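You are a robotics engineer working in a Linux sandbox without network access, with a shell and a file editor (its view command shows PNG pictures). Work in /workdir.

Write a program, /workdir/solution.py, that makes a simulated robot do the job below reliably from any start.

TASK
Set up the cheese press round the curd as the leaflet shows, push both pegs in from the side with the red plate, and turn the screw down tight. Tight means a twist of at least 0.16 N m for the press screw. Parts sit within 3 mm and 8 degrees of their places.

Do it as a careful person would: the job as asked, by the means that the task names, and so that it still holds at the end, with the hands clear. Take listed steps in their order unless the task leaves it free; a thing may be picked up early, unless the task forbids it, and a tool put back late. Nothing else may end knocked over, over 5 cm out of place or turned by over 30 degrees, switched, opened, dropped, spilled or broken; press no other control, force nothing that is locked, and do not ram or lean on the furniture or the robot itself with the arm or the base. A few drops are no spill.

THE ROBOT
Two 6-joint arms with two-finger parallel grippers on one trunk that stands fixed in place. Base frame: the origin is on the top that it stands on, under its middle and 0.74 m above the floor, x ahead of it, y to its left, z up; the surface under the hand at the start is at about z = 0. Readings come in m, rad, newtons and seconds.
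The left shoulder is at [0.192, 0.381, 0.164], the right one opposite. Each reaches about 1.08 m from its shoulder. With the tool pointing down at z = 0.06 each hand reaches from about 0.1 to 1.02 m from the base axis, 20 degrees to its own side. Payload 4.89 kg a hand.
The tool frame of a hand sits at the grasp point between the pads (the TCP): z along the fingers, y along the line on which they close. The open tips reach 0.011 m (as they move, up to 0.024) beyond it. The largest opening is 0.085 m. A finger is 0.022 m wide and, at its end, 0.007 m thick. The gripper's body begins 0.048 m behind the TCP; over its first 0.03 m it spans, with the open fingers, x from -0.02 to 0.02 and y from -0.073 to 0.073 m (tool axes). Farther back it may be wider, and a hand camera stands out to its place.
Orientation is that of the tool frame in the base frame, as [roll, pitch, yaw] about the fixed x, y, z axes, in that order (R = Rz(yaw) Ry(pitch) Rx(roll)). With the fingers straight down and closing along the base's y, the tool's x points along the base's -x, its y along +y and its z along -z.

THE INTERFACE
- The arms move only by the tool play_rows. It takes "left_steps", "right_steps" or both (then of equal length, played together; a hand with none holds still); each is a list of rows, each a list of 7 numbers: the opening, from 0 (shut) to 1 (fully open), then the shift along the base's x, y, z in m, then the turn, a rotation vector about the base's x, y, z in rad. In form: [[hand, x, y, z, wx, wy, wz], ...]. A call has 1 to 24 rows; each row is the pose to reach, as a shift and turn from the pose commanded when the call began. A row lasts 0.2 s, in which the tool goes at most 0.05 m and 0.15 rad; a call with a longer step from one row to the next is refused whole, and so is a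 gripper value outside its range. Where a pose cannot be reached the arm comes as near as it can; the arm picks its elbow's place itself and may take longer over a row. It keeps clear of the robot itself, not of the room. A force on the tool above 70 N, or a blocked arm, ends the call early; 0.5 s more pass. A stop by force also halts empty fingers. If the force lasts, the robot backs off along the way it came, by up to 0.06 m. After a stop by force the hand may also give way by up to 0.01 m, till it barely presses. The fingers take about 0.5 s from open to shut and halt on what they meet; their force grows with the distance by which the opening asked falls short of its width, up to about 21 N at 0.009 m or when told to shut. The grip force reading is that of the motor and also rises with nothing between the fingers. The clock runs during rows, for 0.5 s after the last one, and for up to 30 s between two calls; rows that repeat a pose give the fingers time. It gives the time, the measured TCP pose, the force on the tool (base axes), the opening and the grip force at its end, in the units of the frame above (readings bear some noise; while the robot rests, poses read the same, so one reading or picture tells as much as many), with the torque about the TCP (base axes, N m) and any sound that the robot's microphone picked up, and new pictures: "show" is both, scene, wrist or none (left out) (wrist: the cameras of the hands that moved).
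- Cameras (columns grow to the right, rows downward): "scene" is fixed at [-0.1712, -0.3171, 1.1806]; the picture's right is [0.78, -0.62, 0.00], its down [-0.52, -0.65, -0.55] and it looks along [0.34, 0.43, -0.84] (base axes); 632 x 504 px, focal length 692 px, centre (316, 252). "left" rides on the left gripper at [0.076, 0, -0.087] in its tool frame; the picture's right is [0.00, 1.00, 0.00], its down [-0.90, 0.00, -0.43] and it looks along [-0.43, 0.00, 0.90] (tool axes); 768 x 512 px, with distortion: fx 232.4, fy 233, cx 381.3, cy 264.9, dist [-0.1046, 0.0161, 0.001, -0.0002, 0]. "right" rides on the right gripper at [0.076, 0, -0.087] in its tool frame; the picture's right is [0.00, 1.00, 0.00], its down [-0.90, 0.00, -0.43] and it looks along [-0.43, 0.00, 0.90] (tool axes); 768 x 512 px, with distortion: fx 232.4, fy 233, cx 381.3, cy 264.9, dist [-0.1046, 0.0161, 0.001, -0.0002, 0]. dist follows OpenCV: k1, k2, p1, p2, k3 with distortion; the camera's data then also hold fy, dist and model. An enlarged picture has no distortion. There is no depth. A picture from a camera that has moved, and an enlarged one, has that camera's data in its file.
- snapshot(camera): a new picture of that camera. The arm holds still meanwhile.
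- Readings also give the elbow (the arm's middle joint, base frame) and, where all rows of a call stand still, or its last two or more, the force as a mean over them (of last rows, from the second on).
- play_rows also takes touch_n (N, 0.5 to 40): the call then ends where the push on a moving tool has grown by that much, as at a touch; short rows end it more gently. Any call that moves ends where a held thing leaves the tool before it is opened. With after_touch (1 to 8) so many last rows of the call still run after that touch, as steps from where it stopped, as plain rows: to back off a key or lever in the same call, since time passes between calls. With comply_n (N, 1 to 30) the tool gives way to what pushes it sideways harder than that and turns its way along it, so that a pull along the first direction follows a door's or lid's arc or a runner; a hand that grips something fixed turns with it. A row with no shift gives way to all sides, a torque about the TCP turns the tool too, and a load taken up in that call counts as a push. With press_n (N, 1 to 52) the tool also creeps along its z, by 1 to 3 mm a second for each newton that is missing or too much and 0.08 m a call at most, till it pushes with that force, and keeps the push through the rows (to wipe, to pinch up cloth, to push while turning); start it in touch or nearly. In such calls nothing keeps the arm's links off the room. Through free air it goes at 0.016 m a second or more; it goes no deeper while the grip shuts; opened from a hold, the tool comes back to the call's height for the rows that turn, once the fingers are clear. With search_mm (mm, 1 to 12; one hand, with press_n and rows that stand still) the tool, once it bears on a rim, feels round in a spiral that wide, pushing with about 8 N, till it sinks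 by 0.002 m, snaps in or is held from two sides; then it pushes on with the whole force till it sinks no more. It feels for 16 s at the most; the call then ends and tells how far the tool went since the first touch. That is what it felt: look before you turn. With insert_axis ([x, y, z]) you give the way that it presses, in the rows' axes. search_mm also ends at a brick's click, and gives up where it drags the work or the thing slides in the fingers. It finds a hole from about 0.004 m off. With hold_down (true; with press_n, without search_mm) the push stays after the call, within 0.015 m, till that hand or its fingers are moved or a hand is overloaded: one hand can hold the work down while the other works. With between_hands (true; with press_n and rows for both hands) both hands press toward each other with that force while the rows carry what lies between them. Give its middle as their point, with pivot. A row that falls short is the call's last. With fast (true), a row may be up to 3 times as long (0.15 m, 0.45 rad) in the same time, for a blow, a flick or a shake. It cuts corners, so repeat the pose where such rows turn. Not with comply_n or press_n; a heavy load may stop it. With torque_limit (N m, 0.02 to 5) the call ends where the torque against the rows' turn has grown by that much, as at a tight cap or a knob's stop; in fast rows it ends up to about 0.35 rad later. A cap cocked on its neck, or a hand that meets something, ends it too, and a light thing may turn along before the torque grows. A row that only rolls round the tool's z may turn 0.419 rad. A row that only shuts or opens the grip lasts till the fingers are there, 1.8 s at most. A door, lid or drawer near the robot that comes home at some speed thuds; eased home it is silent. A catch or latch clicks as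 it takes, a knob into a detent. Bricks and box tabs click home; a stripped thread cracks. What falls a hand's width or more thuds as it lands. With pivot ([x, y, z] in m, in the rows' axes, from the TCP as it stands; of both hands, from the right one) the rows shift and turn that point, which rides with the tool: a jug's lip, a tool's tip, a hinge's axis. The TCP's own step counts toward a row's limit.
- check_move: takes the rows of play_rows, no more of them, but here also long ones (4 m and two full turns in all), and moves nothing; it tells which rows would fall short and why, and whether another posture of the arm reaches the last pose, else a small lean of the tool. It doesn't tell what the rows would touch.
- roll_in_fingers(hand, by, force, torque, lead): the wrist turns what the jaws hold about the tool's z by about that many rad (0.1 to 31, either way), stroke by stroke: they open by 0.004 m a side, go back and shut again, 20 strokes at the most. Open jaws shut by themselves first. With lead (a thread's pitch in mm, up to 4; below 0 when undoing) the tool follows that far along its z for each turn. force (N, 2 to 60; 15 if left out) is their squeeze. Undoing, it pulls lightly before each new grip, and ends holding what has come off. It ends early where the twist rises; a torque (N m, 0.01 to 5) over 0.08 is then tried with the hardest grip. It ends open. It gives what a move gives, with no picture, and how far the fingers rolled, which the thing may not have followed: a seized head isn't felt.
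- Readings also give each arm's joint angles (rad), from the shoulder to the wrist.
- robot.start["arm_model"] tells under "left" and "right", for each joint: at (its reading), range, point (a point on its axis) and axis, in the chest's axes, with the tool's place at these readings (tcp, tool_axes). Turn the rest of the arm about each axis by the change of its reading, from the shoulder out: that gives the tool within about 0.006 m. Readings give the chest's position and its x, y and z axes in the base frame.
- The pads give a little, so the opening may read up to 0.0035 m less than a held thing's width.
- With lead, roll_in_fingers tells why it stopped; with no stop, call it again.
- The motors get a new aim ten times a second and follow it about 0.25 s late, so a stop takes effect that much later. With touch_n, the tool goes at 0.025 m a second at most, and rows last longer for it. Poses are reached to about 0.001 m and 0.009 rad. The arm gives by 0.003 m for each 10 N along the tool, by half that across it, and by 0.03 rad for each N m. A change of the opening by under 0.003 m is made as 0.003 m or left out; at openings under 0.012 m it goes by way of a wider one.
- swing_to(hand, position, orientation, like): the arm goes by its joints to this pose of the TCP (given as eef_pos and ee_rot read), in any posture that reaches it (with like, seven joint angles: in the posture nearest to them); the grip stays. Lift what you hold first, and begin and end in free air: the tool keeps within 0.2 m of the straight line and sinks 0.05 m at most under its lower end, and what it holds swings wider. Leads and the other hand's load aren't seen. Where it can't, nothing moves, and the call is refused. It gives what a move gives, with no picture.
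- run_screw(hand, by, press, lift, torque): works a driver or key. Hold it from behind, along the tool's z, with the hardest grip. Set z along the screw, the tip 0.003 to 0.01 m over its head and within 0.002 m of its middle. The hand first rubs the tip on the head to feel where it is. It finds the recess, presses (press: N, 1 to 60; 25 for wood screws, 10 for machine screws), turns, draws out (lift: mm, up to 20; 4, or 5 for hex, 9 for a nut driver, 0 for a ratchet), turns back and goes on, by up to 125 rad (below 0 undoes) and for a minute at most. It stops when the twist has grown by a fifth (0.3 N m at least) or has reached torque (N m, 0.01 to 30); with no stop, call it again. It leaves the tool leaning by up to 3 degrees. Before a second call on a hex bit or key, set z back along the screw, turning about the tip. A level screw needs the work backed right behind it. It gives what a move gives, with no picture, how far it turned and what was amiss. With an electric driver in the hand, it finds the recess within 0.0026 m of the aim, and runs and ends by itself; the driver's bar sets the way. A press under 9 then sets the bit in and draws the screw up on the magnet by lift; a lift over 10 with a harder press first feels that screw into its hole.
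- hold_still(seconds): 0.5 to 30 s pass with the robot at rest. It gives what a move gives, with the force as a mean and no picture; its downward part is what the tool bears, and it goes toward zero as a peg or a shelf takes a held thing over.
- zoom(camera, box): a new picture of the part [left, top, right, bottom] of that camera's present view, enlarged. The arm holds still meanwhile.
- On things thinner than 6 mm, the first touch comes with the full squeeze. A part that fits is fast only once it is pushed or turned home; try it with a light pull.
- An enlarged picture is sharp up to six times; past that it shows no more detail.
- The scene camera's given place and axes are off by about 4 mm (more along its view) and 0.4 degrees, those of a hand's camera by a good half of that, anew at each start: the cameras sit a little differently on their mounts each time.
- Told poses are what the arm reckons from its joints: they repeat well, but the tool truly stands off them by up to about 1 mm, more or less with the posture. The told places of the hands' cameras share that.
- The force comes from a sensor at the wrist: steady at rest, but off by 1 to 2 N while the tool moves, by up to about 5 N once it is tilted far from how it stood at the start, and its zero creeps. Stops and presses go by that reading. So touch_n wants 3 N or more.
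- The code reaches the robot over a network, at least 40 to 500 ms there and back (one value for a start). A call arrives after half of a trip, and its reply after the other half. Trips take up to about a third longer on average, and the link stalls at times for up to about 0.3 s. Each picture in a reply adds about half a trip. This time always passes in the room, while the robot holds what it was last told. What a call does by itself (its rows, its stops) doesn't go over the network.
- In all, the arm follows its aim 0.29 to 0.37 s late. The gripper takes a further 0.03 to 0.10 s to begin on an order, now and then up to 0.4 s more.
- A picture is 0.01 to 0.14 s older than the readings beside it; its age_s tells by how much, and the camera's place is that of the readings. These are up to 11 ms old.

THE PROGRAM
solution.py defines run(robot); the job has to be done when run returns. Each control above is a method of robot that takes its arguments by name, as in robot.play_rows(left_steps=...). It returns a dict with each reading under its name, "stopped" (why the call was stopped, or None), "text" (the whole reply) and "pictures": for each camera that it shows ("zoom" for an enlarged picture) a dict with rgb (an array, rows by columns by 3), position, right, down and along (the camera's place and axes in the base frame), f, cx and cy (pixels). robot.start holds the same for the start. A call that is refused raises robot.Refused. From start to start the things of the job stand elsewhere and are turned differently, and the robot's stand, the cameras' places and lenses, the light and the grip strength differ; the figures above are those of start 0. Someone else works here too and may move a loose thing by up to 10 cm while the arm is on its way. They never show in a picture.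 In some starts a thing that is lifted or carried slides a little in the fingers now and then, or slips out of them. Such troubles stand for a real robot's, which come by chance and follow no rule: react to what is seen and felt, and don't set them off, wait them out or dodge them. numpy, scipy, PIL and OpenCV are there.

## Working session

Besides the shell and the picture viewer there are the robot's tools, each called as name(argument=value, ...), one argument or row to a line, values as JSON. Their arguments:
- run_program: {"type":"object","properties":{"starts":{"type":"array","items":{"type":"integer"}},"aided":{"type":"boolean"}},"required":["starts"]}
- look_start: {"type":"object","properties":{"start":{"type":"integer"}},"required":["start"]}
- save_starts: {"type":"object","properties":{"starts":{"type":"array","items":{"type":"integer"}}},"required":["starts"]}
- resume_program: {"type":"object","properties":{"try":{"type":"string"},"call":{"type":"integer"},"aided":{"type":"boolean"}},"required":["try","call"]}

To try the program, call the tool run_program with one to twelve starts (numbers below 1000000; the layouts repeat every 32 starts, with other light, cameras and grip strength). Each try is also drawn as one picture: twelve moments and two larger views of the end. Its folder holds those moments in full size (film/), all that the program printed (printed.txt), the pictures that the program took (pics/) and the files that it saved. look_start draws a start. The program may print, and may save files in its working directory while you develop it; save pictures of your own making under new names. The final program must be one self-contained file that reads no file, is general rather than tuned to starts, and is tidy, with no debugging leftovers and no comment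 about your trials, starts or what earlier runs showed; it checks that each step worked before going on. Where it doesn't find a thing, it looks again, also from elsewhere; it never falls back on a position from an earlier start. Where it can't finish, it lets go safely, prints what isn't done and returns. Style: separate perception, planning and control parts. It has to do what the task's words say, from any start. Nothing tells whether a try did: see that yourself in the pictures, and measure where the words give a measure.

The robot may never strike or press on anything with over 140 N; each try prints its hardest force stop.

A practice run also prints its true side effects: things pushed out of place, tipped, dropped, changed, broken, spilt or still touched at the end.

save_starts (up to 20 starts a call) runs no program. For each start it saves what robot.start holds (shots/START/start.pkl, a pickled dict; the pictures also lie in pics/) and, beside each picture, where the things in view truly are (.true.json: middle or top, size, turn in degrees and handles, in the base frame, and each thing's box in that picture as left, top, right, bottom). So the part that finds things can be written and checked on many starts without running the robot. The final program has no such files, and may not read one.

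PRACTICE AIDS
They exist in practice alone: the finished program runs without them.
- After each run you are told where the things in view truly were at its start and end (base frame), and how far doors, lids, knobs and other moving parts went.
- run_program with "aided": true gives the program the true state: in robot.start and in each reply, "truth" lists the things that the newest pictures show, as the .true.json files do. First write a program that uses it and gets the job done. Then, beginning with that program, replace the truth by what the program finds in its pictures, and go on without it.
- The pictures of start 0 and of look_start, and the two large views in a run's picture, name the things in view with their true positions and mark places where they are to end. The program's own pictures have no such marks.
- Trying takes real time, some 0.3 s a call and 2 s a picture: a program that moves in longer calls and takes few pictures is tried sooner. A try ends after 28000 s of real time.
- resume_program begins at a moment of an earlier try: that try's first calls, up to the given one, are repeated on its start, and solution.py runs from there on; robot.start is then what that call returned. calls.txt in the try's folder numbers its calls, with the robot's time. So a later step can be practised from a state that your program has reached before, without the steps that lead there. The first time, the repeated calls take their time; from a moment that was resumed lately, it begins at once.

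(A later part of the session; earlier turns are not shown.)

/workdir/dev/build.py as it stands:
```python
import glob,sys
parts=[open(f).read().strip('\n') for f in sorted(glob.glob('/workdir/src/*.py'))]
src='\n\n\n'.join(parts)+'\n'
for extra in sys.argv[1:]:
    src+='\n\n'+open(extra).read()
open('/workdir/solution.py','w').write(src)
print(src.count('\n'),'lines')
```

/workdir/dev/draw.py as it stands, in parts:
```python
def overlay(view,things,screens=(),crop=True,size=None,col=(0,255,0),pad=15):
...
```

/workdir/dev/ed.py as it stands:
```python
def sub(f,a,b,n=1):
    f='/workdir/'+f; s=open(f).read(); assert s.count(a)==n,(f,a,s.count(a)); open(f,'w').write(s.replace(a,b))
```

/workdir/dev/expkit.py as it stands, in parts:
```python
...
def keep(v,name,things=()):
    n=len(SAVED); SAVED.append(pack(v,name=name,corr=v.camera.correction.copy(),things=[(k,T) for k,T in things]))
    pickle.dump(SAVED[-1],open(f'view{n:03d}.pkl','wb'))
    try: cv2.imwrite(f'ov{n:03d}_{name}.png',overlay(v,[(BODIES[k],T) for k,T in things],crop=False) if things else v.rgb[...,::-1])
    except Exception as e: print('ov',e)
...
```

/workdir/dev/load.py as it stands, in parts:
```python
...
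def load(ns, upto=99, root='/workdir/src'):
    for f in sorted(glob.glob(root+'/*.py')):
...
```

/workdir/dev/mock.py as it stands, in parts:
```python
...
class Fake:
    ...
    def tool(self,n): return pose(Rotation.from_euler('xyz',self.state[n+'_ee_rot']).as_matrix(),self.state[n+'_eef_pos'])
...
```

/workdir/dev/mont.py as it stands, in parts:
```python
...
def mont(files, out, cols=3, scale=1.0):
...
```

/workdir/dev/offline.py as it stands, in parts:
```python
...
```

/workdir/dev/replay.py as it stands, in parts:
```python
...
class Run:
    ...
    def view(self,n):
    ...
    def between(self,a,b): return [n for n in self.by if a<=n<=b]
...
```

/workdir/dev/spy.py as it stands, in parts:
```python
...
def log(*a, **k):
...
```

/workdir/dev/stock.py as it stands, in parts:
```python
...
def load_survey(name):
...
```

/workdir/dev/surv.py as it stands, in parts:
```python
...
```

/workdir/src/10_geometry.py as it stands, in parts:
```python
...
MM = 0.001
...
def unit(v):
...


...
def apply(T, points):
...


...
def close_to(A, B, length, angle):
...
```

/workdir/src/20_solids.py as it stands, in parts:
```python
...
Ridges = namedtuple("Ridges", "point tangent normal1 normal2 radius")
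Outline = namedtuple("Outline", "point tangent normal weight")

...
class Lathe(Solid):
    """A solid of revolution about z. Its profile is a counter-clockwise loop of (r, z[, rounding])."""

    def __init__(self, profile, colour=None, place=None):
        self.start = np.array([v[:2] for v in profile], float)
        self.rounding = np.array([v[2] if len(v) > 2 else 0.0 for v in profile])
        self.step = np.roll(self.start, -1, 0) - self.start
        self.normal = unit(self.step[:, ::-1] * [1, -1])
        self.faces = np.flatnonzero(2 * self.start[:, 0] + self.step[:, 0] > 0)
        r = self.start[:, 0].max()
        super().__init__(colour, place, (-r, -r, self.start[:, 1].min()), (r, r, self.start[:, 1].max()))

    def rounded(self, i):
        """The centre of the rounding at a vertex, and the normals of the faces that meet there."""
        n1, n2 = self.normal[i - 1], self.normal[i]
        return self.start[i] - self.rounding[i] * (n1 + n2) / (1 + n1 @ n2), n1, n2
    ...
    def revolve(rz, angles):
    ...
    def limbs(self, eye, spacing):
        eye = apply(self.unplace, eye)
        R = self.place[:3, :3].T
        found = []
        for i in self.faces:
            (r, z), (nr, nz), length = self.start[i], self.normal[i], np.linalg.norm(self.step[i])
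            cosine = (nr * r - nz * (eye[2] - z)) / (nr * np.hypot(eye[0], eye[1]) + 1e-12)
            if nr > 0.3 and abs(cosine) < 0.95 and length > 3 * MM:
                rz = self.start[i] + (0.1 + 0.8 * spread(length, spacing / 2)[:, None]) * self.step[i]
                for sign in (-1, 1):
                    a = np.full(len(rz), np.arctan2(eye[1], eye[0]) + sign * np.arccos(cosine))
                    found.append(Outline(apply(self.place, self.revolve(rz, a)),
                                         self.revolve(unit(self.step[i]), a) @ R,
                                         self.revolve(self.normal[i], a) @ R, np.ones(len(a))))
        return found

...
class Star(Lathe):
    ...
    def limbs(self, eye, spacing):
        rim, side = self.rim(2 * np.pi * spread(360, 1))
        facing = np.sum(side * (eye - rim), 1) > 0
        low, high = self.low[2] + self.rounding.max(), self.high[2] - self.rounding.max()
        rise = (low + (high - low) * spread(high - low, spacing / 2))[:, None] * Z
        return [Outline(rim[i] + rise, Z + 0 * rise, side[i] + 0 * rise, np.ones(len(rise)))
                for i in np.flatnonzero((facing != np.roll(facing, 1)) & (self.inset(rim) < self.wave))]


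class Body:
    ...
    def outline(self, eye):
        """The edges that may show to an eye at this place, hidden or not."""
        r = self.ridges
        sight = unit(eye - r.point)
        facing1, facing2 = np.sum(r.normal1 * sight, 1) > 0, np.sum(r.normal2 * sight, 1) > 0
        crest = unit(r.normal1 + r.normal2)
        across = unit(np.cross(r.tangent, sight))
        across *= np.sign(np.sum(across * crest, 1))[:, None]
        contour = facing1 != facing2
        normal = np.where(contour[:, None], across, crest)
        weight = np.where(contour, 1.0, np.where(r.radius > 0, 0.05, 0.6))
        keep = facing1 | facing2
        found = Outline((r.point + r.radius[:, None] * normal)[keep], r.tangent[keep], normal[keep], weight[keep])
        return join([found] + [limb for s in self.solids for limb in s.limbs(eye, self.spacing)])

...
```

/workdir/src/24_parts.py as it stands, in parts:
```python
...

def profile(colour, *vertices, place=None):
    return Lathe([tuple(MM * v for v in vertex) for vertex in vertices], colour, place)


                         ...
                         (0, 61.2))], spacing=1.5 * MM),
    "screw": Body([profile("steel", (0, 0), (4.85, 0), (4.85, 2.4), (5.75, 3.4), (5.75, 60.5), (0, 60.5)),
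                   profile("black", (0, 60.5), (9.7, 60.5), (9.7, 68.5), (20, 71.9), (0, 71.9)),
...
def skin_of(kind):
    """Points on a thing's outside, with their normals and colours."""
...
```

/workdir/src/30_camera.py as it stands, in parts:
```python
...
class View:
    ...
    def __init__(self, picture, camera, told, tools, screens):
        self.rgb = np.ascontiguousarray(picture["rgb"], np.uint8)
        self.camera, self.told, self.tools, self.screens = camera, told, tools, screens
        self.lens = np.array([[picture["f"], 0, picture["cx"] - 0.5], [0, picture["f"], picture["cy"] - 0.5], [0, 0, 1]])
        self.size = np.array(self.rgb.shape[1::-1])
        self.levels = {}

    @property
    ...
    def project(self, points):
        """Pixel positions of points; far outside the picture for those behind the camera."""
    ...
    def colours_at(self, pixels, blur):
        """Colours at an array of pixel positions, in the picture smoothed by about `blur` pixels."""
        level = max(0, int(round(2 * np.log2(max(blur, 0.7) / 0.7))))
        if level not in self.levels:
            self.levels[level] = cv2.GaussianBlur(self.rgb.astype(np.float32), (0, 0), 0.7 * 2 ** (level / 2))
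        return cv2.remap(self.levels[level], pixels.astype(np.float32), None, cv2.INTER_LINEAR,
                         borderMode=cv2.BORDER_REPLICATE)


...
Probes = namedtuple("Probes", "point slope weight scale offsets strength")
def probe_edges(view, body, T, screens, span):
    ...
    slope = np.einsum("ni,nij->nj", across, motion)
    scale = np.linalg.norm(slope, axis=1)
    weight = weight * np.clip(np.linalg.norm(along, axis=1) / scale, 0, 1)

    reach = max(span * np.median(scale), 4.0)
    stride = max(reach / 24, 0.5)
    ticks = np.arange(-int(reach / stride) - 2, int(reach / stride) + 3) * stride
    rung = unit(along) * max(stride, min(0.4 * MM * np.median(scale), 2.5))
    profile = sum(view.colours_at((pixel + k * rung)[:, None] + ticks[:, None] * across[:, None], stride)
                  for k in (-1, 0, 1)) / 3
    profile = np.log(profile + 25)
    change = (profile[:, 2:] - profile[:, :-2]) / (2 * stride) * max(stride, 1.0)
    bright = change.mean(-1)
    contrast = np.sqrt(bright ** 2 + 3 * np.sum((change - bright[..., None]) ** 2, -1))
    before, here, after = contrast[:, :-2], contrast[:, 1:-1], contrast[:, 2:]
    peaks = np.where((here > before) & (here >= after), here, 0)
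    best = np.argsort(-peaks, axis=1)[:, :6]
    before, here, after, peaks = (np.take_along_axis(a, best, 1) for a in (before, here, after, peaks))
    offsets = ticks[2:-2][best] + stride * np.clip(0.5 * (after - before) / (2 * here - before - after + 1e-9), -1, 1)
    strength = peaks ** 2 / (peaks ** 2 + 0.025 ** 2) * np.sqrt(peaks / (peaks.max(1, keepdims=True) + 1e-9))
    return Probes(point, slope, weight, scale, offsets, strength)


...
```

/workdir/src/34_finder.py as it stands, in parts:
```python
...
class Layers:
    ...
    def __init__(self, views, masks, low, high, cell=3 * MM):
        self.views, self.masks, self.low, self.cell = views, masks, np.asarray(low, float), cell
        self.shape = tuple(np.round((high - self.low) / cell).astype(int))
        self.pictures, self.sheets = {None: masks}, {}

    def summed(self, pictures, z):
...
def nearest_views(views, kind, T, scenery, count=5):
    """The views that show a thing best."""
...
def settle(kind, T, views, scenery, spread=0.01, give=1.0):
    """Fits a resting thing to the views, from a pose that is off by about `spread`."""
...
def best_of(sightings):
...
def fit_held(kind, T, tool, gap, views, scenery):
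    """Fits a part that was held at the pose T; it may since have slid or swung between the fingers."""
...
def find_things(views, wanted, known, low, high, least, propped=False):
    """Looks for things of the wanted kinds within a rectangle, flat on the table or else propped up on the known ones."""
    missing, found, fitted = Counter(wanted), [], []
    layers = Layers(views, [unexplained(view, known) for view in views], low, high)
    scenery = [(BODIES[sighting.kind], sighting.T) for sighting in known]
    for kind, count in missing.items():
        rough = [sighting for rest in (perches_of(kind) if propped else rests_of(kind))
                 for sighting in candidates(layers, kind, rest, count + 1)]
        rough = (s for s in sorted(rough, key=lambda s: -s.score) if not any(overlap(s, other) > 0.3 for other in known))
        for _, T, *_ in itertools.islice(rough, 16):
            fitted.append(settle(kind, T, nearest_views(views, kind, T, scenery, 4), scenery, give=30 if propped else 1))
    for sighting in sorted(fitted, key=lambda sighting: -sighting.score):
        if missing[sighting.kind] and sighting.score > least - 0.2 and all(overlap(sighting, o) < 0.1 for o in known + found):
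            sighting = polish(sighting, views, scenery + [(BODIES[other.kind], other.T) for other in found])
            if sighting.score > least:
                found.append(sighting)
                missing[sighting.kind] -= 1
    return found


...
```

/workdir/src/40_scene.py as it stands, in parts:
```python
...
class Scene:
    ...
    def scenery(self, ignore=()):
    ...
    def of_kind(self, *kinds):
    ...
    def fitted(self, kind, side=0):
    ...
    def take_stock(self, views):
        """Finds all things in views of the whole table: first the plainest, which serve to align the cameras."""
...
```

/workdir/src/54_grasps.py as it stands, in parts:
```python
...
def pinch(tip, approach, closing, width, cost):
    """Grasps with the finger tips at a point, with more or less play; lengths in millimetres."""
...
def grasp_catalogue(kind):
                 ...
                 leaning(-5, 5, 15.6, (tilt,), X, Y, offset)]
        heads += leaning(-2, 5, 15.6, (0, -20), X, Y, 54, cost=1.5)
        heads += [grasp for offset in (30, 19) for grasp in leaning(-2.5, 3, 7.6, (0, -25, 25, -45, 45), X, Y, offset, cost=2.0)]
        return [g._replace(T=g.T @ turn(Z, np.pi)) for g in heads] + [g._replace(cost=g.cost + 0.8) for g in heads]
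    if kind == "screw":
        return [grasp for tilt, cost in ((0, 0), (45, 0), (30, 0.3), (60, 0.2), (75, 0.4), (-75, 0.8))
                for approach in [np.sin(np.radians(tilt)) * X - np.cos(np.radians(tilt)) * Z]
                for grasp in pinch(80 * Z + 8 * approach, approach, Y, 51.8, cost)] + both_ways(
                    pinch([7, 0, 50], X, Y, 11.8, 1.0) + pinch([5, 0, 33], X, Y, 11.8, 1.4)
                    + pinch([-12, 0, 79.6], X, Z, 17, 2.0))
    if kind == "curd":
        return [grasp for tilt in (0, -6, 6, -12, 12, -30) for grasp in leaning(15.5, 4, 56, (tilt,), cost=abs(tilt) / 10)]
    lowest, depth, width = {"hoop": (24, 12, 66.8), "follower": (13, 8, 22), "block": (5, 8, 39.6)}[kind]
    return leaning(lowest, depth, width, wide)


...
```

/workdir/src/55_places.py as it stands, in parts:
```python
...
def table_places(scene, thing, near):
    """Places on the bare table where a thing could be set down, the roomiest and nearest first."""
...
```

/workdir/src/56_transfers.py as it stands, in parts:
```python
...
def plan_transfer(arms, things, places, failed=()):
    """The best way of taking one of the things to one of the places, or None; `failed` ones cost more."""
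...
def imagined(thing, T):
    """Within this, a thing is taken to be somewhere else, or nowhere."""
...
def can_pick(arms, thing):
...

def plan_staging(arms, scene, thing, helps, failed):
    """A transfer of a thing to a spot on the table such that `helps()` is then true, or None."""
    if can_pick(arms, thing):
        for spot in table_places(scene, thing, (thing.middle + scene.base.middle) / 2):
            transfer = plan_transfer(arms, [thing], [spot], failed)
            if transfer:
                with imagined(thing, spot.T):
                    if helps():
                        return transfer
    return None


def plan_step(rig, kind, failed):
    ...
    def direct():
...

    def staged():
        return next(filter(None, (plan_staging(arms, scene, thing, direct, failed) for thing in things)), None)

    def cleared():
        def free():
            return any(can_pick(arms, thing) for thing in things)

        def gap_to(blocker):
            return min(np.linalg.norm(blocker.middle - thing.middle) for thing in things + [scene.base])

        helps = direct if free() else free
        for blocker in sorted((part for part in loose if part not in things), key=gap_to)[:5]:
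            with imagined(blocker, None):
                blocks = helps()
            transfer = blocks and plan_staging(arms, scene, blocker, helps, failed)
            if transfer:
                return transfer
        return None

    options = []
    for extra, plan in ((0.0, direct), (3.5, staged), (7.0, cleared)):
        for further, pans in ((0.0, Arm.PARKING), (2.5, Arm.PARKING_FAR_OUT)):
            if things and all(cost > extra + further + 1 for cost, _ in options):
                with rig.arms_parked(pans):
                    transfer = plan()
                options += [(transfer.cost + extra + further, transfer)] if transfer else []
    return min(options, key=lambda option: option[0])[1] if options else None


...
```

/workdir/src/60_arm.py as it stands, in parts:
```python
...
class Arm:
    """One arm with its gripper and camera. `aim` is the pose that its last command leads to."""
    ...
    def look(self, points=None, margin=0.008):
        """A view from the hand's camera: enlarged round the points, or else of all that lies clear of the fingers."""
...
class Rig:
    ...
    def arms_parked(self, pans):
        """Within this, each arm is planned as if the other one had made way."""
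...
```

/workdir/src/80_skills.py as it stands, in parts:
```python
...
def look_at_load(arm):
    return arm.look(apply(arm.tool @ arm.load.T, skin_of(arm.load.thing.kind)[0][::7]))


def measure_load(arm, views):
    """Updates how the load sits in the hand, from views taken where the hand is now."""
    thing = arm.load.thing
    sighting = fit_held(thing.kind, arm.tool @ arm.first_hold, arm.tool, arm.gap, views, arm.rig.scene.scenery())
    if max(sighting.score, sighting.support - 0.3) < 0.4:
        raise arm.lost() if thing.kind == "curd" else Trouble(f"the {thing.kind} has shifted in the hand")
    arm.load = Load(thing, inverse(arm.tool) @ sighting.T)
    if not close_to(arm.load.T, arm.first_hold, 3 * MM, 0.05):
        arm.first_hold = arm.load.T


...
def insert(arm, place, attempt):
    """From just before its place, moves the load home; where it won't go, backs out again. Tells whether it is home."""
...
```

```bash
cd /workdir && cat src/50_kinematics.py src/52_routes.py; python dev/build.py; cat > /tmp/m.py <<'EOF'
__name__='x'
import resource
exec(open('/workdir/dev/stock.py').read())
rss=lambda: resource.getrusage(resource.RUSAGE_SELF).ru_maxrss//1024
print('loaded',rss()); rig,views,tr=load_survey('022_start2'); print('views',rss()); rig.scene.take_stock(views); print('stock',rss())
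EOF
python /tmp/m.py
```

```text
# ======================================================================================
# Planning: kinematics
# ======================================================================================


class Kinematics:
    """Closed-form kinematics of one arm; the left arm is the mirror image of the right."""

    JOINTS = [0, 1, 3, 4, 5, 6]

    def __init__(self, model, chest):
        point = np.array(model["point"])[self.JOINTS] + chest
        axis = np.array(model["axis"])[self.JOINTS]
        self.mirror = np.array([1.0, np.sign(axis[0, 2]), 1.0])
        self.limits = np.array(model["range"])[self.JOINTS] + [0.04, -0.04]
        self.base = point[0]
        across = axis[1] * self.mirror[1]
        self.shoulder_offset, self.elbow_offset, _, self.wrist_offset = (point[1:5] - self.base) @ across
        self.upper_arm = np.linalg.norm(np.cross(point[2] - point[1], across))
        self.forearm = np.linalg.norm(np.cross(point[3] - point[2], across))
        self.wrist = abs((point[5] - point[4]) @ axis[4])
        self.hand = abs((np.array(model["tcp"]) + chest - point[4]) @ axis[5])

    def chain(self, q):
        """For rows of joint angles: named points and directions of the arm, and the tool's poses."""
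        q = np.atleast_2d(q)
        cos, sin = (lambda a: np.cos(a)[:, None]), (lambda a: np.sin(a)[:, None])
        out, side = cos(q[:, 0]) * X + sin(q[:, 0]) * Y, cos(q[:, 0]) * Y - sin(q[:, 0]) * X
        pitch, lean = q[:, 1] + q[:, 2] - q[:, 3], q[:, 4] - np.pi / 2
        link = cos(pitch) * out - sin(pitch) * Z
        tool_z = -cos(lean) * (sin(pitch) * out + cos(pitch) * Z) - sin(lean) * side
        tool_x = -cos(q[:, 5]) * link - sin(q[:, 5]) * np.cross(tool_z, link)
        elbow = self.upper_arm * (sin(q[:, 1]) * out + cos(q[:, 1]) * Z)
        wrist = elbow + self.forearm * (sin(q[:, 1] + q[:, 2]) * out + cos(q[:, 1] + q[:, 2]) * Z)
        knuckle = wrist + self.wrist_offset * side + self.wrist * link
        side, link, tool_z, tool_x, elbow, wrist, knuckle = (
            v * self.mirror for v in (side, link, tool_z, tool_x, elbow, wrist, knuckle))
        T = np.tile(np.eye(4), (len(q), 1, 1))
        T[:, :3] = np.stack([tool_x, np.cross(tool_z, tool_x), tool_z, self.base + knuckle + self.hand * tool_z], -1)
        return dict(side=side, link=link, elbow=self.base + elbow, wrist=self.base + wrist,
                    knuckle=self.base + knuckle, tool=T)

    def forward(self, q):
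        return self.chain(q)["tool"][0]

    def solve(self, poses):
        """Joint angles, elbow up, for one or more tool poses; NaN where there are none."""
        T = np.reshape(poses, (-1, 4, 4))
        tool_x, tool_z = T[:, :3, 0] * self.mirror, T[:, :3, 2] * self.mirror
        knuckle = (T[:, :3, 3] - self.base) * self.mirror - self.hand * tool_z
        dot = lambda a, b: np.sum(a * b, -1)
        with np.errstate(invalid="ignore", divide="ignore"):
            pan = wrap(np.arctan2(knuckle[:, 1], knuckle[:, 0])
                       - np.arcsin(self.wrist_offset / np.hypot(knuckle[:, 0], knuckle[:, 1])))
            out = np.outer(np.cos(pan), X) + np.outer(np.sin(pan), Y)
            lean = np.arcsin(np.clip(-dot(tool_z, np.cross(Z, out)), -1, 1))
            pitch = np.arctan2(-dot(tool_z, out), -tool_z[:, 2])
            link = np.cos(pitch)[:, None] * out - np.outer(np.sin(pitch), Z)
            wrist = knuckle - self.wrist * link
            roll = np.arctan2(-dot(tool_x, np.cross(tool_z, link)), -dot(tool_x, link))
        q = self.from_polar(np.column_stack([pan, dot(wrist, out), wrist[:, 2], pitch, lean, roll]))
        return q if np.ndim(poses) == 3 else q[0]

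    def to_polar(self, q):
        """A posture as pan, the wrist's reach and height, and the hand's pitch, lean and roll."""
        lengths, angles = np.array([self.upper_arm, self.forearm]), np.array([q[1], q[1] + q[2]])
        return np.array([q[0], lengths @ np.sin(angles), lengths @ np.cos(angles), q[1] + q[2] - q[3],
                         q[4] - np.pi / 2, q[5]])

    def from_polar(self, rows):
        pan, far, high, pitch, lean, roll = rows.T
        with np.errstate(invalid="ignore"):
            elbow = np.arccos((far ** 2 + high ** 2 - self.upper_arm ** 2 - self.forearm ** 2)
                              / (2 * self.upper_arm * self.forearm))
            shoulder = np.arctan2(far, high) - np.arctan2(self.forearm * np.sin(elbow),
                                                          self.upper_arm + self.forearm * np.cos(elbow))
            q = np.column_stack([pan, shoulder, elbow, shoulder + elbow - pitch, lean + np.pi / 2, roll])
            allowed = np.all((q > self.limits[:, 0]) & (q < self.limits[:, 1]), 1) & (np.abs(pan) < 2.2)
            regular = (elbow > 0.3) & (elbow < 2.76) & (np.abs(lean) < 1.25) & (far + self.wrist * np.cos(pitch) > 0.09)
        q[~(allowed & regular)] = np.nan
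        return q

    def sweep(self, a, b):
        """Closely spaced joint angles from one polar posture to another."""
        travel = np.abs(b - a) @ [max(a[1], b[1]) + 0.2, 1, 1, 0.35, 0.35, 0.12]
        return self.from_polar(a + np.linspace(0, 1, int(travel / 0.012) + 2)[:, None] * (b - a))
# ======================================================================================
# Planning: clearance and routes
# ======================================================================================

Load = namedtuple("Load", "thing T")

# With less room than this, a pose or route is a last resort.
SCANT = 0.003


def within_berth(free, berth):
    """The room beside a part of the robot; all the berth counts as scant room, for the arm may well be let in there."""
    over, band = free - LEAST_BERTH + SCANT, berth - LEAST_BERTH + SCANT
    return over - np.clip(over, 0, band) * (1 - SCANT / band)


@lru_cache(None)
def load_spheres(kind):
    points = BODIES[kind].skin(7 * MM)[0]
    points = points[np.linspace(0, len(points) - 1, min(len(points), 140)).astype(int)]
    return np.column_stack([points, np.zeros(len(points)), np.full(len(points), 0.5 * MM)])


class Mover:
    """One arm with a given opening and load, checked against the scene."""

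    LINK_SPHERES = (4, 12, 4, 12, 5, 4, 4)
    LINK_MARGINS = np.repeat([0.004, 0.01, 0.012, 0.012, 0.012, 0.012, 0.012], LINK_SPHERES)

    def __init__(self, scene, kinematics, gap, load=None, ignore=(), others=()):
        self.scene, self.kinematics, self.others = scene, kinematics, list(others)
        self.ignore = set(ignore) | ({load.thing} if load else set())
        self.hand = hand_spheres(round(gap / MM))
        self.robot_spheres = sum(self.LINK_SPHERES) + len(self.hand)
        if load:
            carried = load_spheres(load.thing.kind)
            self.hand = np.vstack([self.hand, np.column_stack([apply(load.T, carried[:, :3]), carried[:, 3:]])])

    def spheres(self, q):
        """Centres (pose, sphere, 3), radii and margins of the spheres that stand for arm, hand and load."""
        centres, radii = [], []
        for (start, end, radius), n in zip(arm_capsules(self.kinematics, q), self.LINK_SPHERES):
            centres.append(start[:, None] + np.linspace(0, 1, n)[:, None] * (end - start)[:, None])
            radii += [radius] * n
        tool = self.kinematics.chain(q)["tool"]
        centres.append(np.einsum("nij,sj->nsi", tool[:, :3, :3], self.hand[:, :3]) + tool[:, None, :3, 3])
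        return (np.concatenate(centres, 1), np.append(radii, self.hand[:, 3]),
                np.append(self.LINK_MARGINS, self.hand[:, 4]))

    def room(self, q, floor=1.0):
        """For rows of joint angles: the room left beyond the margins; that over the table counts `floor` times."""
        q = np.atleast_2d(q)
        room = np.full(len(q), -1.0)
        usable = ~np.isnan(q).any(1)
        if not usable.any():
            return room
        centres, radii, margins = self.spheres(q[usable])
        needed = radii + margins
        free = self.scene.distance(centres, needed + 0.03, self.ignore) - needed
        free = np.minimum(free, floor * (centres[..., 2] - needed))
        links = np.cumsum(self.LINK_SPHERES)
        robot = np.arange(len(radii)) < self.robot_spheres

        def beside(spheres, gaps, berth):
            free[:, spheres] = np.minimum(free[:, spheres], within_berth(
                gaps - needed[spheres], np.where(robot[spheres], berth, LEAST_BERTH)))

        for capsule in self.scene.stand + self.others:
            spheres = slice(0 if capsule in self.others else links[2], None)
            beside(spheres, capsule.depth(centres[:, spheres]), capsule.berth)
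        inner, outer = slice(0, links[1]), slice(links[4], None)
        beside(outer, (np.linalg.norm(centres[:, outer, None] - centres[:, None, inner], axis=-1) - radii[inner]).min(2), OWN_BERTH)
        forearm, hand = slice(links[2], links[3]), slice(links[6], None)
        between = np.linalg.norm(centres[:, hand, None] - centres[:, None, forearm][:, :, 3::2], axis=-1)
        free[:, hand] = np.minimum(free[:, hand], between.min(2) - radii[links[2]] - needed[hand])
        room[usable] = free.min(1)
        return room

    def room_on(self, lines, leeway=0.0):
        """The least room on each line of tool poses; negative also where a joint would have to jump."""
        q = self.kinematics.solve(lines.reshape(-1, 4, 4)).reshape(*lines.shape[:2], 6)
        room = np.where(np.abs(np.diff(q, axis=1, prepend=q[:, :1])).max((1, 2)) < 0.5, 1.0, -1.0)
        for steps in (q[:, :1], q[:, 1:]):
            live = room >= 0
            if live.any() and steps.shape[1]:
                found = self.room(steps[live].reshape(-1, 6), 8).reshape(live.sum(), -1)
                room[live] = np.minimum(room[live], found.min(1) + leeway)
        return room

    def route(self, start, goal, spare=(0.02, 0.009, SCANT, 0.0), thorough=True):
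        """Legs (arrays of joint angles) that lead from one posture to another, low and with room to spare."""
        k = self.kinematics
        end_room = self.room([start, goal])

        def clear(legs, wanted):
            q = np.vstack(legs)
            if np.isnan(q).any():
                return False
            tool = k.chain(q)["tool"][:, :3, 3]
            limit = np.full(len(q), wanted)
            for end, room in zip((0, -1), end_room):
                away = np.linalg.norm(tool - tool[end], axis=1) + 0.1 * np.abs(q - q[end]).max(1)
                limit = np.minimum(limit, min(room, 0.004) - MM + 0.2 * np.maximum(away - 0.03, 0))
            return all((self.room(q[s]) >= limit[s]).all() for s in (slice(3, None, 6), slice(None)))

        def raised(c, high, far=None):
            c = c.copy()
            c[2] = max(c[2], high)
            c[1] = min(c[1] if far is None else far, np.sqrt(max(0.79 ** 2 - c[2] ** 2, 0)))
            return c

        def candidates(a, b):
            heights = min(a[2], b[2]) + np.array([0.04, 0.08, 0.12, 0.16, 0.2, 0.25, 0.3, 0.36])
            for high in heights:
                yield [a, raised(a, high), raised(b, high), b]
            for high, far in itertools.product(heights[1::2], (0.35, 0.5, 0.22)):
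                yield [a, raised(a, high), raised(a, high, far), raised(b, high, far), raised(b, high), b]
            rng = np.random.default_rng(0)
            for _ in range(40 * thorough):
                via = raised(a + rng.uniform(-0.2, 1.2, 6) * (b - a), rng.uniform(0.25, 0.5), rng.uniform(0.2, 0.6))
                yield [a, raised(a, a[2] + rng.uniform(0, 0.25)), via, raised(b, b[2] + rng.uniform(0, 0.25)), b]

        ends = k.to_polar(start), k.to_polar(goal)
        exits = [self.clear_above(end) for end in ends]
        for wanted in spare:
            for corners in itertools.chain([ends], candidates(*exits)):
                corners = [ends[0], *corners, ends[1]]
                legs = [k.sweep(c, d) for c, d in zip(corners, corners[1:]) if np.abs(c - d).max() > 1e-4]
                if not legs or clear(legs, wanted):
                    return legs
        return None

    def clear_above(self, polar):
        """A polar posture itself if the hand can rise from it, or else the nearest one beside it from which it can."""
        steps = [np.zeros(6)] + [size * np.array([pan, far, 0, 0, 0, 0]) for size in (0.04, 0.08, 0.14)
                                 for pan, far in ((0, 1), (0, -1), (2, 0), (-2, 0), (1.5, 1), (-1.5, 1), (1.5, -1), (-1.5, -1))]
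        least = min(self.room(self.kinematics.from_polar(polar[None]))[0], 0.004) - MM
        for step in steps:
            rise = np.array([0, 0, np.clip(0.35 - polar[2], 0, 0.16), 0, 0, 0])
            way = np.vstack([np.linspace(polar, polar + step, 6), np.linspace(polar + step, polar + step + rise, 7)])
            if self.room(self.kinematics.from_polar(way)).min() >= least:
                return polar + step
        return polar
2814 lines
loaded 82
views 102
stock 681
```

```bash
cd /workdir && cat > /tmp/a.py <<'EOF'
exec(open('/workdir/dev/replay.py').read())
R=Run('034_start5'); ims=[]
for n in R.between(489,519):
    v=R.view(n); S=R.rig.scene; th=S.of_kind('screw')[0]
    nx=R.by[min(m for m in R.by if m>n)]
    T=th.T if th.T is not None else R.arm.tool@R.arm.load.T
    print(n,th.T is None, round(v.lens[0,0]), [ (t['centre'],t['yaw'],t['tilt']) for t in R.truth if t['name']=='press screw'])
    if v.lens[0,0]>300: ims.append(overlay(v,[(th.body,T)]))
mont(ims[:9],'/workdir/viz/a.png',3,0.6)
EOF
python /tmp/a.py
```

```text
490 False 675 [([0.249, -0.18, 0.016], 0.0, 77)]
491 False 260 [([0.249, -0.18, 0.016], 0.0, 77)]
493 False 505 [([0.249, -0.18, 0.016], 0.0, 77)]
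494 False 260 [([0.249, -0.18, 0.016], 0.0, 77)]
500 True 482 [([0.248, -0.18, 0.076], 0.0, 77)]
502 True 530 [([0.242, -0.177, 0.051], -2.0, 83)]
503 True 277 [([0.242, -0.177, 0.051], -2.0, 83)]
505 True 544 [([0.242, -0.176, 0.032], -3.0, 86)]
506 True 194 [([0.242, -0.176, 0.032], -3.0, 86)]
509 True 562 [([0.243, -0.176, 0.056], -3.0, 92)]
510 True 278 [([0.243, -0.176, 0.056], -3.0, 92)]
512 True 551 [([0.242, -0.177, 0.034], -2.0, 90)]
513 True 203 [([0.242, -0.177, 0.034], -2.0, 90)]
519 False 779 [([0.238, -0.171, 0.016], -2.0, 77)]
```

View /workdir/viz/a.png

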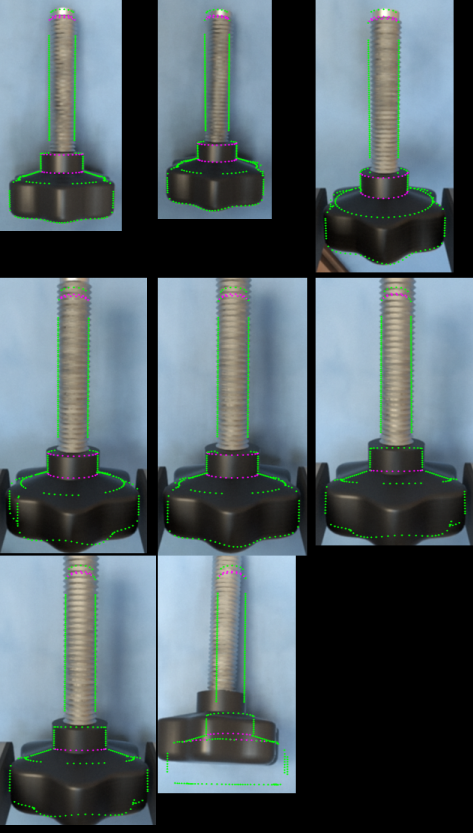

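```bash
cd /workdir && cat > /tmp/a.py <<'EOF'
exec(open('/workdir/dev/replay.py').read())
ims=[]
for name in ('034_start5','032_start0','032_start1','032_start3','032_start14','032_start8'):
    R=Run(name); k=0
    for n in R.by:
        l=R.by[n]
        if l['lens'][0,0]<450 or not any(a['load'] and a['load'][0]==12 for a in l['arms']): continue
        k+=1
        if k>3 and not (name=='034_start5' and n in (500,574)): continue
        v=R.view(n); T=R.arm.tool@R.arm.load.T
        T=fit_held('screw',T,R.arm.tool,R.arm.gap,[v],R.rig.scene.scenery()).T if n!=500 else T
        ax=T[:3,2]; side=unit(np.cross(ax,v.eye-apply(T,0.03*Z)))
        zz,rr=np.meshgrid(np.arange(0.062,-0.004,-0.0002),np.arange(-0.01,0.01,0.0002),indexing='ij')
        px=v.project(T[:3,3]+zz[...,None]*ax+rr[...,None]*side)
        im=cv2.remap(v.rgb[...,::-1].copy(),px.astype(np.float32),None,cv2.INTER_LINEAR)
        for r in (-6,-5,5,6): im[::12,int(50+r*5)]=(0,255,0)
        ims.append(im)
mont(ims[:22],'/workdir/viz/a.png',11,1.2)
EOF
python /tmp/a.py
```

```text
(no output)
```

View /workdir/viz/a.png

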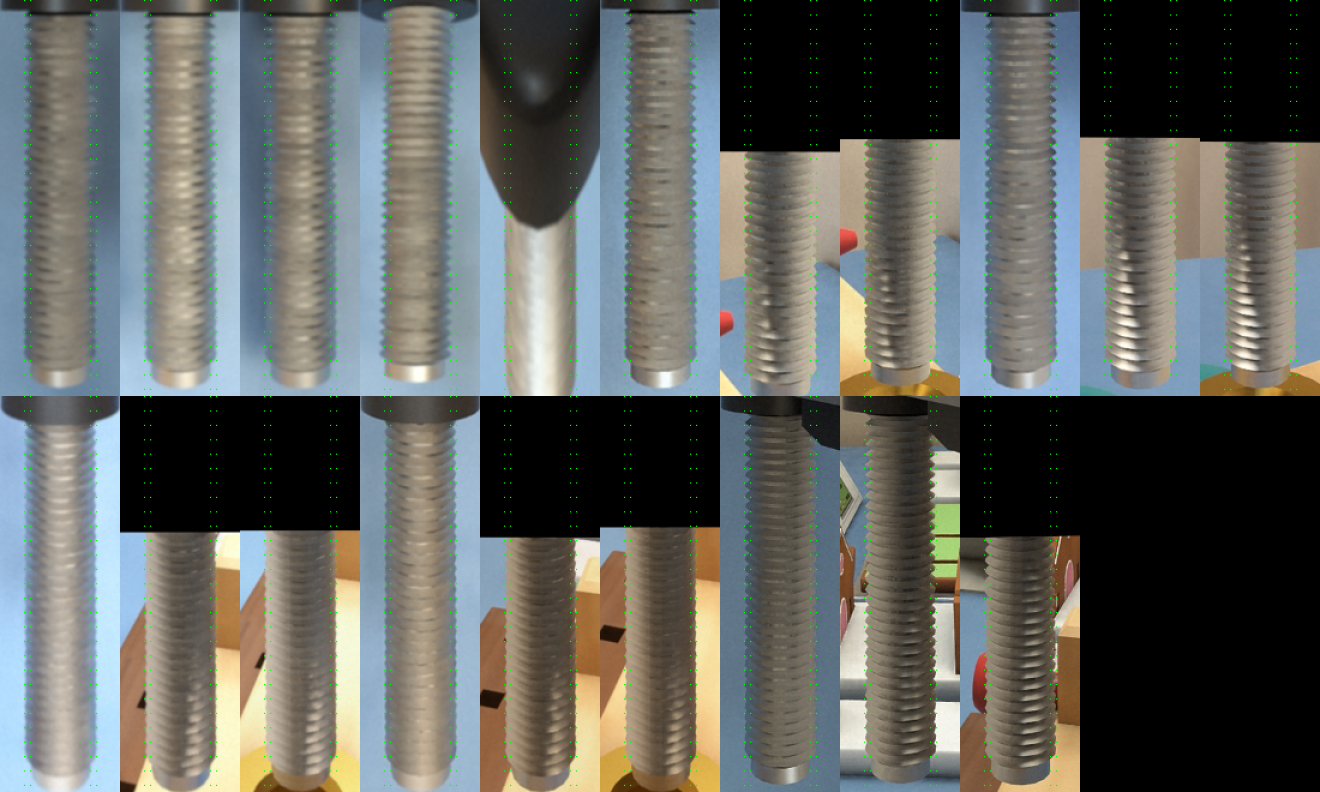

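```bash
cd /workdir
python - <<'EOF'
import sys; sys.path.insert(0,'/workdir/dev')
from ed import sub
# memory
sub('src/30_camera.py','''        self.size = np.array(self.rgb.shape[1::-1])
        self.levels = {}
''','''        self.size = np.array(self.rgb.shape[1::-1])
''')
sub('src/30_camera.py','''        """Colours at an array of pixel positions, in the picture smoothed by about `blur` pixels."""
        level = max(0, int(round(2 * np.log2(max(blur, 0.7) / 0.7))))
        if level not in self.levels:
            self.levels[level] = cv2.GaussianBlur(self.rgb.astype(np.float32), (0, 0), 0.7 * 2 ** (level / 2))
        return cv2.remap(self.levels[level], pixels.astype(np.float32), None, cv2.INTER_LINEAR,
                         borderMode=cv2.BORDER_REPLICATE)''','''        """Colours at rows of pixel positions, in the picture smoothed by `blur` pixels."""
        low = np.maximum(pixels.min((0, 1)) - 3 * blur - 2, 0).astype(int)
        high = (pixels.max((0, 1)) + 3 * blur + 3).astype(int)
        part = cv2.GaussianBlur(self.rgb[low[1]:high[1], low[0]:high[0]].astype(np.float32), (0, 0), blur)
        return cv2.remap(part, (pixels - low).astype(np.float32), None, cv2.INTER_LINEAR, borderMode=cv2.BORDER_REPLICATE)''')
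sub('src/30_camera.py','''    profile = sum(view.colours_at((pixel + k * rung)[:, None] + ticks[:, None] * across[:, None], stride)
                  for k in (-1, 0, 1)) / 3
    profile = np.log(profile + 25)''','''    ladders = np.vstack([(pixel + k * rung)[:, None] + ticks[:, None] * across[:, None] for k in (-1, 0, 1)])
    profile = np.log(view.colours_at(ladders, max(stride, 0.7)).reshape(3, len(pixel), -1, 3).mean(0) + 25)''')
sub('src/34_finder.py','''        self.pictures, self.sheets = {None: masks}, {}
''','''        self.forget()

    def forget(self):
        """Drops the coloured slices made so far, which take much memory."""
        self.pictures, self.sheets = {None: self.masks}, {}
''')
sub('src/34_finder.py','''            fitted.append(settle(kind, T, nearest_views(views, kind, T, scenery, 4), scenery, give=30 if propped else 1))
''','''            fitted.append(settle(kind, T, nearest_views(views, kind, T, scenery, 4), scenery, give=30 if propped else 1))
        layers.forget()
''')
# rough outline of the thread
sub('src/20_solids.py','''Outline = namedtuple("Outline", "point tangent normal weight")''','''Outline = namedtuple("Outline", "point tangent normal weight roughness")''')
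sub('src/20_solids.py','''    """A solid of revolution about z. Its profile is a counter-clockwise loop of (r, z[, rounding])."""

    def __init__(self, profile, colour=None, place=None):
''','''    """A solid of revolution about z. Its profile is a counter-clockwise loop of (r, z[, rounding]).

    A `roughness` over 1 marks sides whose outline is less sharp than a plain one, as that of a thread."""

    def __init__(self, profile, colour=None, place=None, roughness=1.0):
        self.roughness = roughness
''')
sub('src/20_solids.py','''self.revolve(self.normal[i], a) @ R, np.ones(len(a))))''','''self.revolve(self.normal[i], a) @ R, np.ones(len(a)), np.full(len(a), self.roughness)))''')
sub('src/20_solids.py','''side[i] + 0 * rise, np.ones(len(rise)))''','''side[i] + 0 * rise, *np.ones((2, len(rise))))''')
sub('src/20_solids.py','''        found = Outline((r.point + r.radius[:, None] * normal)[keep], r.tangent[keep], normal[keep], weight[keep])
''','''        found = Outline((r.point + r.radius[:, None] * normal)[keep], r.tangent[keep], normal[keep], weight[keep],
                        np.ones(keep.sum()))
''')
sub('src/30_camera.py','''    return Probes(point, slope, weight, scale, offsets, strength)''','''    return Probes(point, slope, weight, scale * outline.roughness[keep], offsets, strength)''')
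sub('src/24_parts.py','''def profile(colour, *vertices, place=None):
    return Lathe([tuple(MM * v for v in vertex) for vertex in vertices], colour, place)''','''def profile(colour, *vertices, **options):
    return Lathe([tuple(MM * v for v in vertex) for vertex in vertices], colour, **options)''')
sub('src/24_parts.py','''(5.75, 3.4), (5.75, 60.5), (0, 60.5)),''','''(5.6, 3.3), (5.6, 60.5), (0, 60.5), roughness=1.8),''')
# holds
sub('src/80_skills.py','''    sighting = fit_held(thing.kind, arm.tool @ arm.first_hold, arm.tool, arm.gap, views, arm.rig.scene.scenery())
''','''    holds = [arm.first_hold] + [arm.load.T] * (not close_to(arm.load.T, arm.first_hold, 3 * MM, 0.05))
    sighting = best_of(fit_held(thing.kind, arm.tool @ T, arm.tool, arm.gap, views, arm.rig.scene.scenery()) for T in holds)
''')
sub('src/80_skills.py','''    if not close_to(arm.load.T, arm.first_hold, 3 * MM, 0.05):
        arm.first_hold = arm.load.T
''','')
sub('src/80_skills.py','''    return arm.look(apply(arm.tool @ arm.load.T, skin_of(arm.load.thing.kind)[0][::7]))''','''    return arm.look(apply(arm.tool @ arm.load.T, skin_of(arm.load.thing.kind)[0][::7]), 0.012)''')
# grasps
sub('src/54_grasps.py','''                    pinch([7, 0, 50], X, Y, 11.8, 1.0) + pinch([5, 0, 33], X, Y, 11.8, 1.4)
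''','''                    pinch([7, 0, 46.5], X, Y, 11.8, 1.0) + pinch([5, 0, 33], X, Y, 11.8, 1.4)
                    + pinch([7, 0, 40], unit([0.82, 0, 0.57]), Y, 11.8, 1.8)
''')
# planner
sub('src/56_transfers.py','''def plan_staging(arms, scene, thing, helps, failed):
    """A transfer of a thing to a spot on the table such that `helps()` is then true, or None."""
    if can_pick(arms, thing):
        for spot in table_places(scene, thing, (thing.middle + scene.base.middle) / 2):
            transfer = plan_transfer(arms, [thing], [spot], failed)
            if transfer:
                with imagined(thing, spot.T):
                    if helps():
                        return transfer
    return None
''','''def plan_staging(arms, scene, thing, sequel, failed):
    """A transfer of a thing to a spot on the table, or None. Its cost includes `sequel()`, that of going on from there."""
    if can_pick(arms, thing):
        for spot in table_places(scene, thing, (thing.middle + scene.base.middle) / 2):
            transfer = plan_transfer(arms, [thing], [spot], failed)
            if transfer:
                with imagined(thing, spot.T):
                    cost = transfer.cost + sequel()
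                if np.isfinite(cost):
                    return transfer._replace(cost=cost)
    return None
''')
sub('src/56_transfers.py','''    def staged():
        return next(filter(None, (plan_staging(arms, scene, thing, direct, failed) for thing in things)), None)

    def cleared():
        def free():
            return any(can_pick(arms, thing) for thing in things)

        def gap_to(blocker):
            return min(np.linalg.norm(blocker.middle - thing.middle) for thing in things + [scene.base])

        helps = direct if free() else free
        for blocker in sorted((part for part in loose if part not in things), key=gap_to)[:5]:
            with imagined(blocker, None):
                blocks = helps()
            transfer = blocks and plan_staging(arms, scene, blocker, helps, failed)
            if transfer:
                return transfer
        return None

    options = []
    for extra, plan in ((0.0, direct), (3.5, staged), (7.0, cleared)):
        for further, pans in ((0.0, Arm.PARKING), (2.5, Arm.PARKING_FAR_OUT)):
            if things and all(cost > extra + further + 1 for cost, _ in options):
                with rig.arms_parked(pans):
                    transfer = plan()
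                options += [(transfer.cost + extra + further, transfer)] if transfer else []
    return min(options, key=lambda option: option[0])[1] if options else None
''','''    def direct_cost():
        transfer = direct()
        return transfer.cost if transfer else np.inf

    def staged():
        return next(filter(None, (plan_staging(arms, scene, thing, direct_cost, failed) for thing in things)), None)

    def cleared():
        def outlook():
            return min(direct_cost(), 15.0) if any(can_pick(arms, thing) for thing in things) else np.inf

        def gap_to(blocker):
            return min(np.linalg.norm(blocker.middle - thing.middle) for thing in things + [scene.base])

        as_it_is = outlook()
        for blocker in sorted((part for part in loose if part not in things), key=gap_to)[:5]:
            with imagined(blocker, None):
                blocks = outlook() < as_it_is - 2
            transfer = blocks and plan_staging(arms, scene, blocker, outlook, failed)
            if transfer:
                return transfer
        return None

    options = []
    for extra, least, plan in ((0.0, 1.0, direct), (1.5, 3.0, staged), (2.5, 5.0, cleared)):
        for further, pans in ((0.0, Arm.PARKING), (2.5, Arm.PARKING_FAR_OUT)):
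            if things and all(cost > extra + further + least for cost, _ in options):
                with rig.arms_parked(pans):
                    transfer = plan()
                options += [(transfer.cost + extra + further, transfer)] if transfer else []
    return min(options, key=lambda option: option[0])[1] if options else None
''')
EOF
python dev/build.py; python /tmp/m.py; cat dev/plan_test.py dev/mock.py | head -90
```

```text
2825 lines
loaded 82
views 102
stock 509
exec(open('/workdir/dev/offline.py').read())
def setq(arm,q):
    a=np.array(arm.rig.state[arm.name+'_joint angles'],float); a[Kinematics.JOINTS]=q; arm.rig.state[arm.name+'_joint angles']=a
for s in map(int,sys.argv[1:]):
    rig=rig_of(s); S=rig.scene; out=[]; t0=time.time()
    for arm in rig.arms: setq(arm,arm.parking())
    for kind in KIT[1:]:
      for k in range(4):
        t1=time.time(); P=plan_step(rig,kind,[]); dt=time.time()-t1
        if P is None:
            th=[t for t in S.parts if t.kind==kind and not t.fitted][0]; out.append(f'[{kind} {"FAIL" if th.T is not None else "unseen"} {dt:.0f}s]'); pl=open_places(S,kind)[0]
        else:
            th,pl=P.thing,P.place
            if P.cost>2.2 or pl.side is None or P.parking[0]<-1.4: out.append(f'{th.kind}{"(stage)" if pl.side is None else ""}:{P.arm.name[0]}{P.cost:.1f}/g{P.grasp.cost:.1f}/t{np.degrees(np.arccos(-P.tool[2,2])):.0f}/p{P.parking[0]:.1f}/{dt:.0f}s')
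        th.T=pl.T
        if pl.side is not None: th.fitted=True; th.side=pl.side; break
    print(s,'%.0fs'%(time.time()-t0),*out,flush=True)
# control-flow smoke test: kinematic fake robot, perception replaced by the truth
import sys,os,pickle; sys.path.insert(0,'/workdir/dev')
from load import load; load(globals())
from truth import truth as truth_of
s=int(sys.argv[1]); os.makedirs(f'/tmp/mock{s}',exist_ok=True); os.chdir(f'/tmp/mock{s}'); os.system('rm -f *')
def judge(kind,guess,views,scenery,spans): return Sighting(kind,guess.T,0.9,0.9)
def _stock(S,views):
    for t in S.known(): t.T=None
    if os.path.exists(f'/workdir/viz/found{s}.pkl'):
        for kind,T,sc in pickle.load(open(f'/workdir/viz/found{s}.pkl','rb'))[0]:
            next(t for t in S.parts+S.bystanders if t.kind==kind and t.T is None).T=T
    fill_from_truth(S,truth_of(s))
def _find(S,things,*a,**k):
    ps=[t for t in truth_of(s) if t['name']=='press post' and t['tilt']<5]
    for th,t in zip([t for t in things if t.kind=='post' and t.T is None and not t.held],ps): th.T=truth_pose(t)
Scene.take_stock=_stock; Scene.find=_find; Scene.calibrate=lambda *a:True; Scene.map_rest=lambda *a:None; Scene.face_base=lambda *a:True
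colour_match=lambda *a:0.9
nearest_views=lambda views,*a:views[:4]
def push_in(arm,place,aside): arm.go(tool_for(arm,place,3*MM if arm.load.thing.kind=='peg' else 0),0.1); return 0
_take=take
def take(arm,thing,grasp,tool): R.width=grasp.width; _take(arm,thing,grasp,tool)
class Fake:
    class Refused(Exception): pass
    def __init__(self):
        self.start=pickle.load(open(f'/workdir/shots/{s}/start.pkl','rb')); self.state={k:v for k,v in self.start.items() if k not in('pictures','truth')}
        self.k={n:Kinematics(self.start['arm_model'][n],self.start['chest position']) for n in('left','right')}; self.width=0
    def zoom(self,camera,box): return dict(pictures=dict(zoom=dict(rgb=self.start['pictures'][camera]['rgb'],f=194.6,cx=381.15,cy=265.4)))
    def put(self,n,T):
        q=self.k[n].solve(T); assert not np.isnan(q).any(),'unreachable'
        a=np.zeros(7); a[Kinematics.JOINTS]=q; st=self.state
        st[n+'_joint angles']=a; st[n+'_eef_pos']=T[:3,3]; st[n+'_ee_rot']=Rotation.from_matrix(T[:3,:3]).as_euler('xyz')
    def tool(self,n): return pose(Rotation.from_euler('xyz',self.state[n+'_ee_rot']).as_matrix(),self.state[n+'_eef_pos'])
    def play_rows(self,**k):
        n='left' if 'left_steps' in k else 'right'; rows=np.array(k[n+'_steps']); T0=self.tool(n); last=T0; assert len(rows)<=24
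        for r in rows:
            T=turn(r[4:])@T0; T[:3,3]=T0[:3,3]+r[1:4]
            assert distance(T,last)<=0.05 and np.linalg.norm(rotvec_between(T,last))<=0.15,'step too long'
            self.put(n,T); last=T
        if SPY.get('wind') and rows[-1,0]==0: self.wound=getattr(self,'wound',0)+abs(rows[-1,6]); self.state[n+'_moment']=[0,0,max(0,self.wound-33)*0.55]
        else: self.state[n+'_moment']=[0,0,0]
        self.state[n+'_finger_gap']=rows[-1,0]*FULL_GAP or self.width; self.state['clock']+=0.2*len(rows)+0.7
        return dict(self.state,stopped=None,text='')
exec(open('/workdir/dev/spy.py').read())
R=Fake(); run(R)
```

```bash
cd /workdir && cat > /tmp/m.py <<'EOF'
__name__='x'
import resource
exec(open('/workdir/dev/stock.py').read())
rss=lambda: resource.getrusage(resource.RUSAGE_SELF).ru_maxrss//1024
def wrap_(n,o=None):
    f=getattr(o,n) if o else globals()[n]
    def g(*a,**k):
        r0=rss(); t=time.time(); r=f(*a,**k)
        if rss()>r0+10 or n in('set_clutter','find_things'): print(n,r0,'->',rss(),a[1] if n=='candidates' else '',round(time.time()-t,1))
        return r
    setattr(o,n,g) if o else globals().__setitem__(n,g)
for n in('candidates','find_things','map_table','fit_edges','unexplained'): wrap_(n)
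wrap_('set_clutter',Scene)
print('loaded',rss()); rig,views,tr=load_survey('022_start2'); print('views',rss()); rig.scene.take_stock(views); print('stock',rss())
EOF
python /tmp/m.py
```

```text
loaded 82
views 102
unexplained 102 -> 152  0.2
unexplained 152 -> 165  0.1
unexplained 171 -> 187  0.1
candidates 187 -> 296 base 1.5
find_things 102 -> 298  9.9
candidates 298 -> 315 beam 2.1
find_things 298 -> 315  4.8
find_things 315 -> 315  20.2
find_things 315 -> 315  1.7
set_clutter 315 -> 509  0.6
stock 509
```

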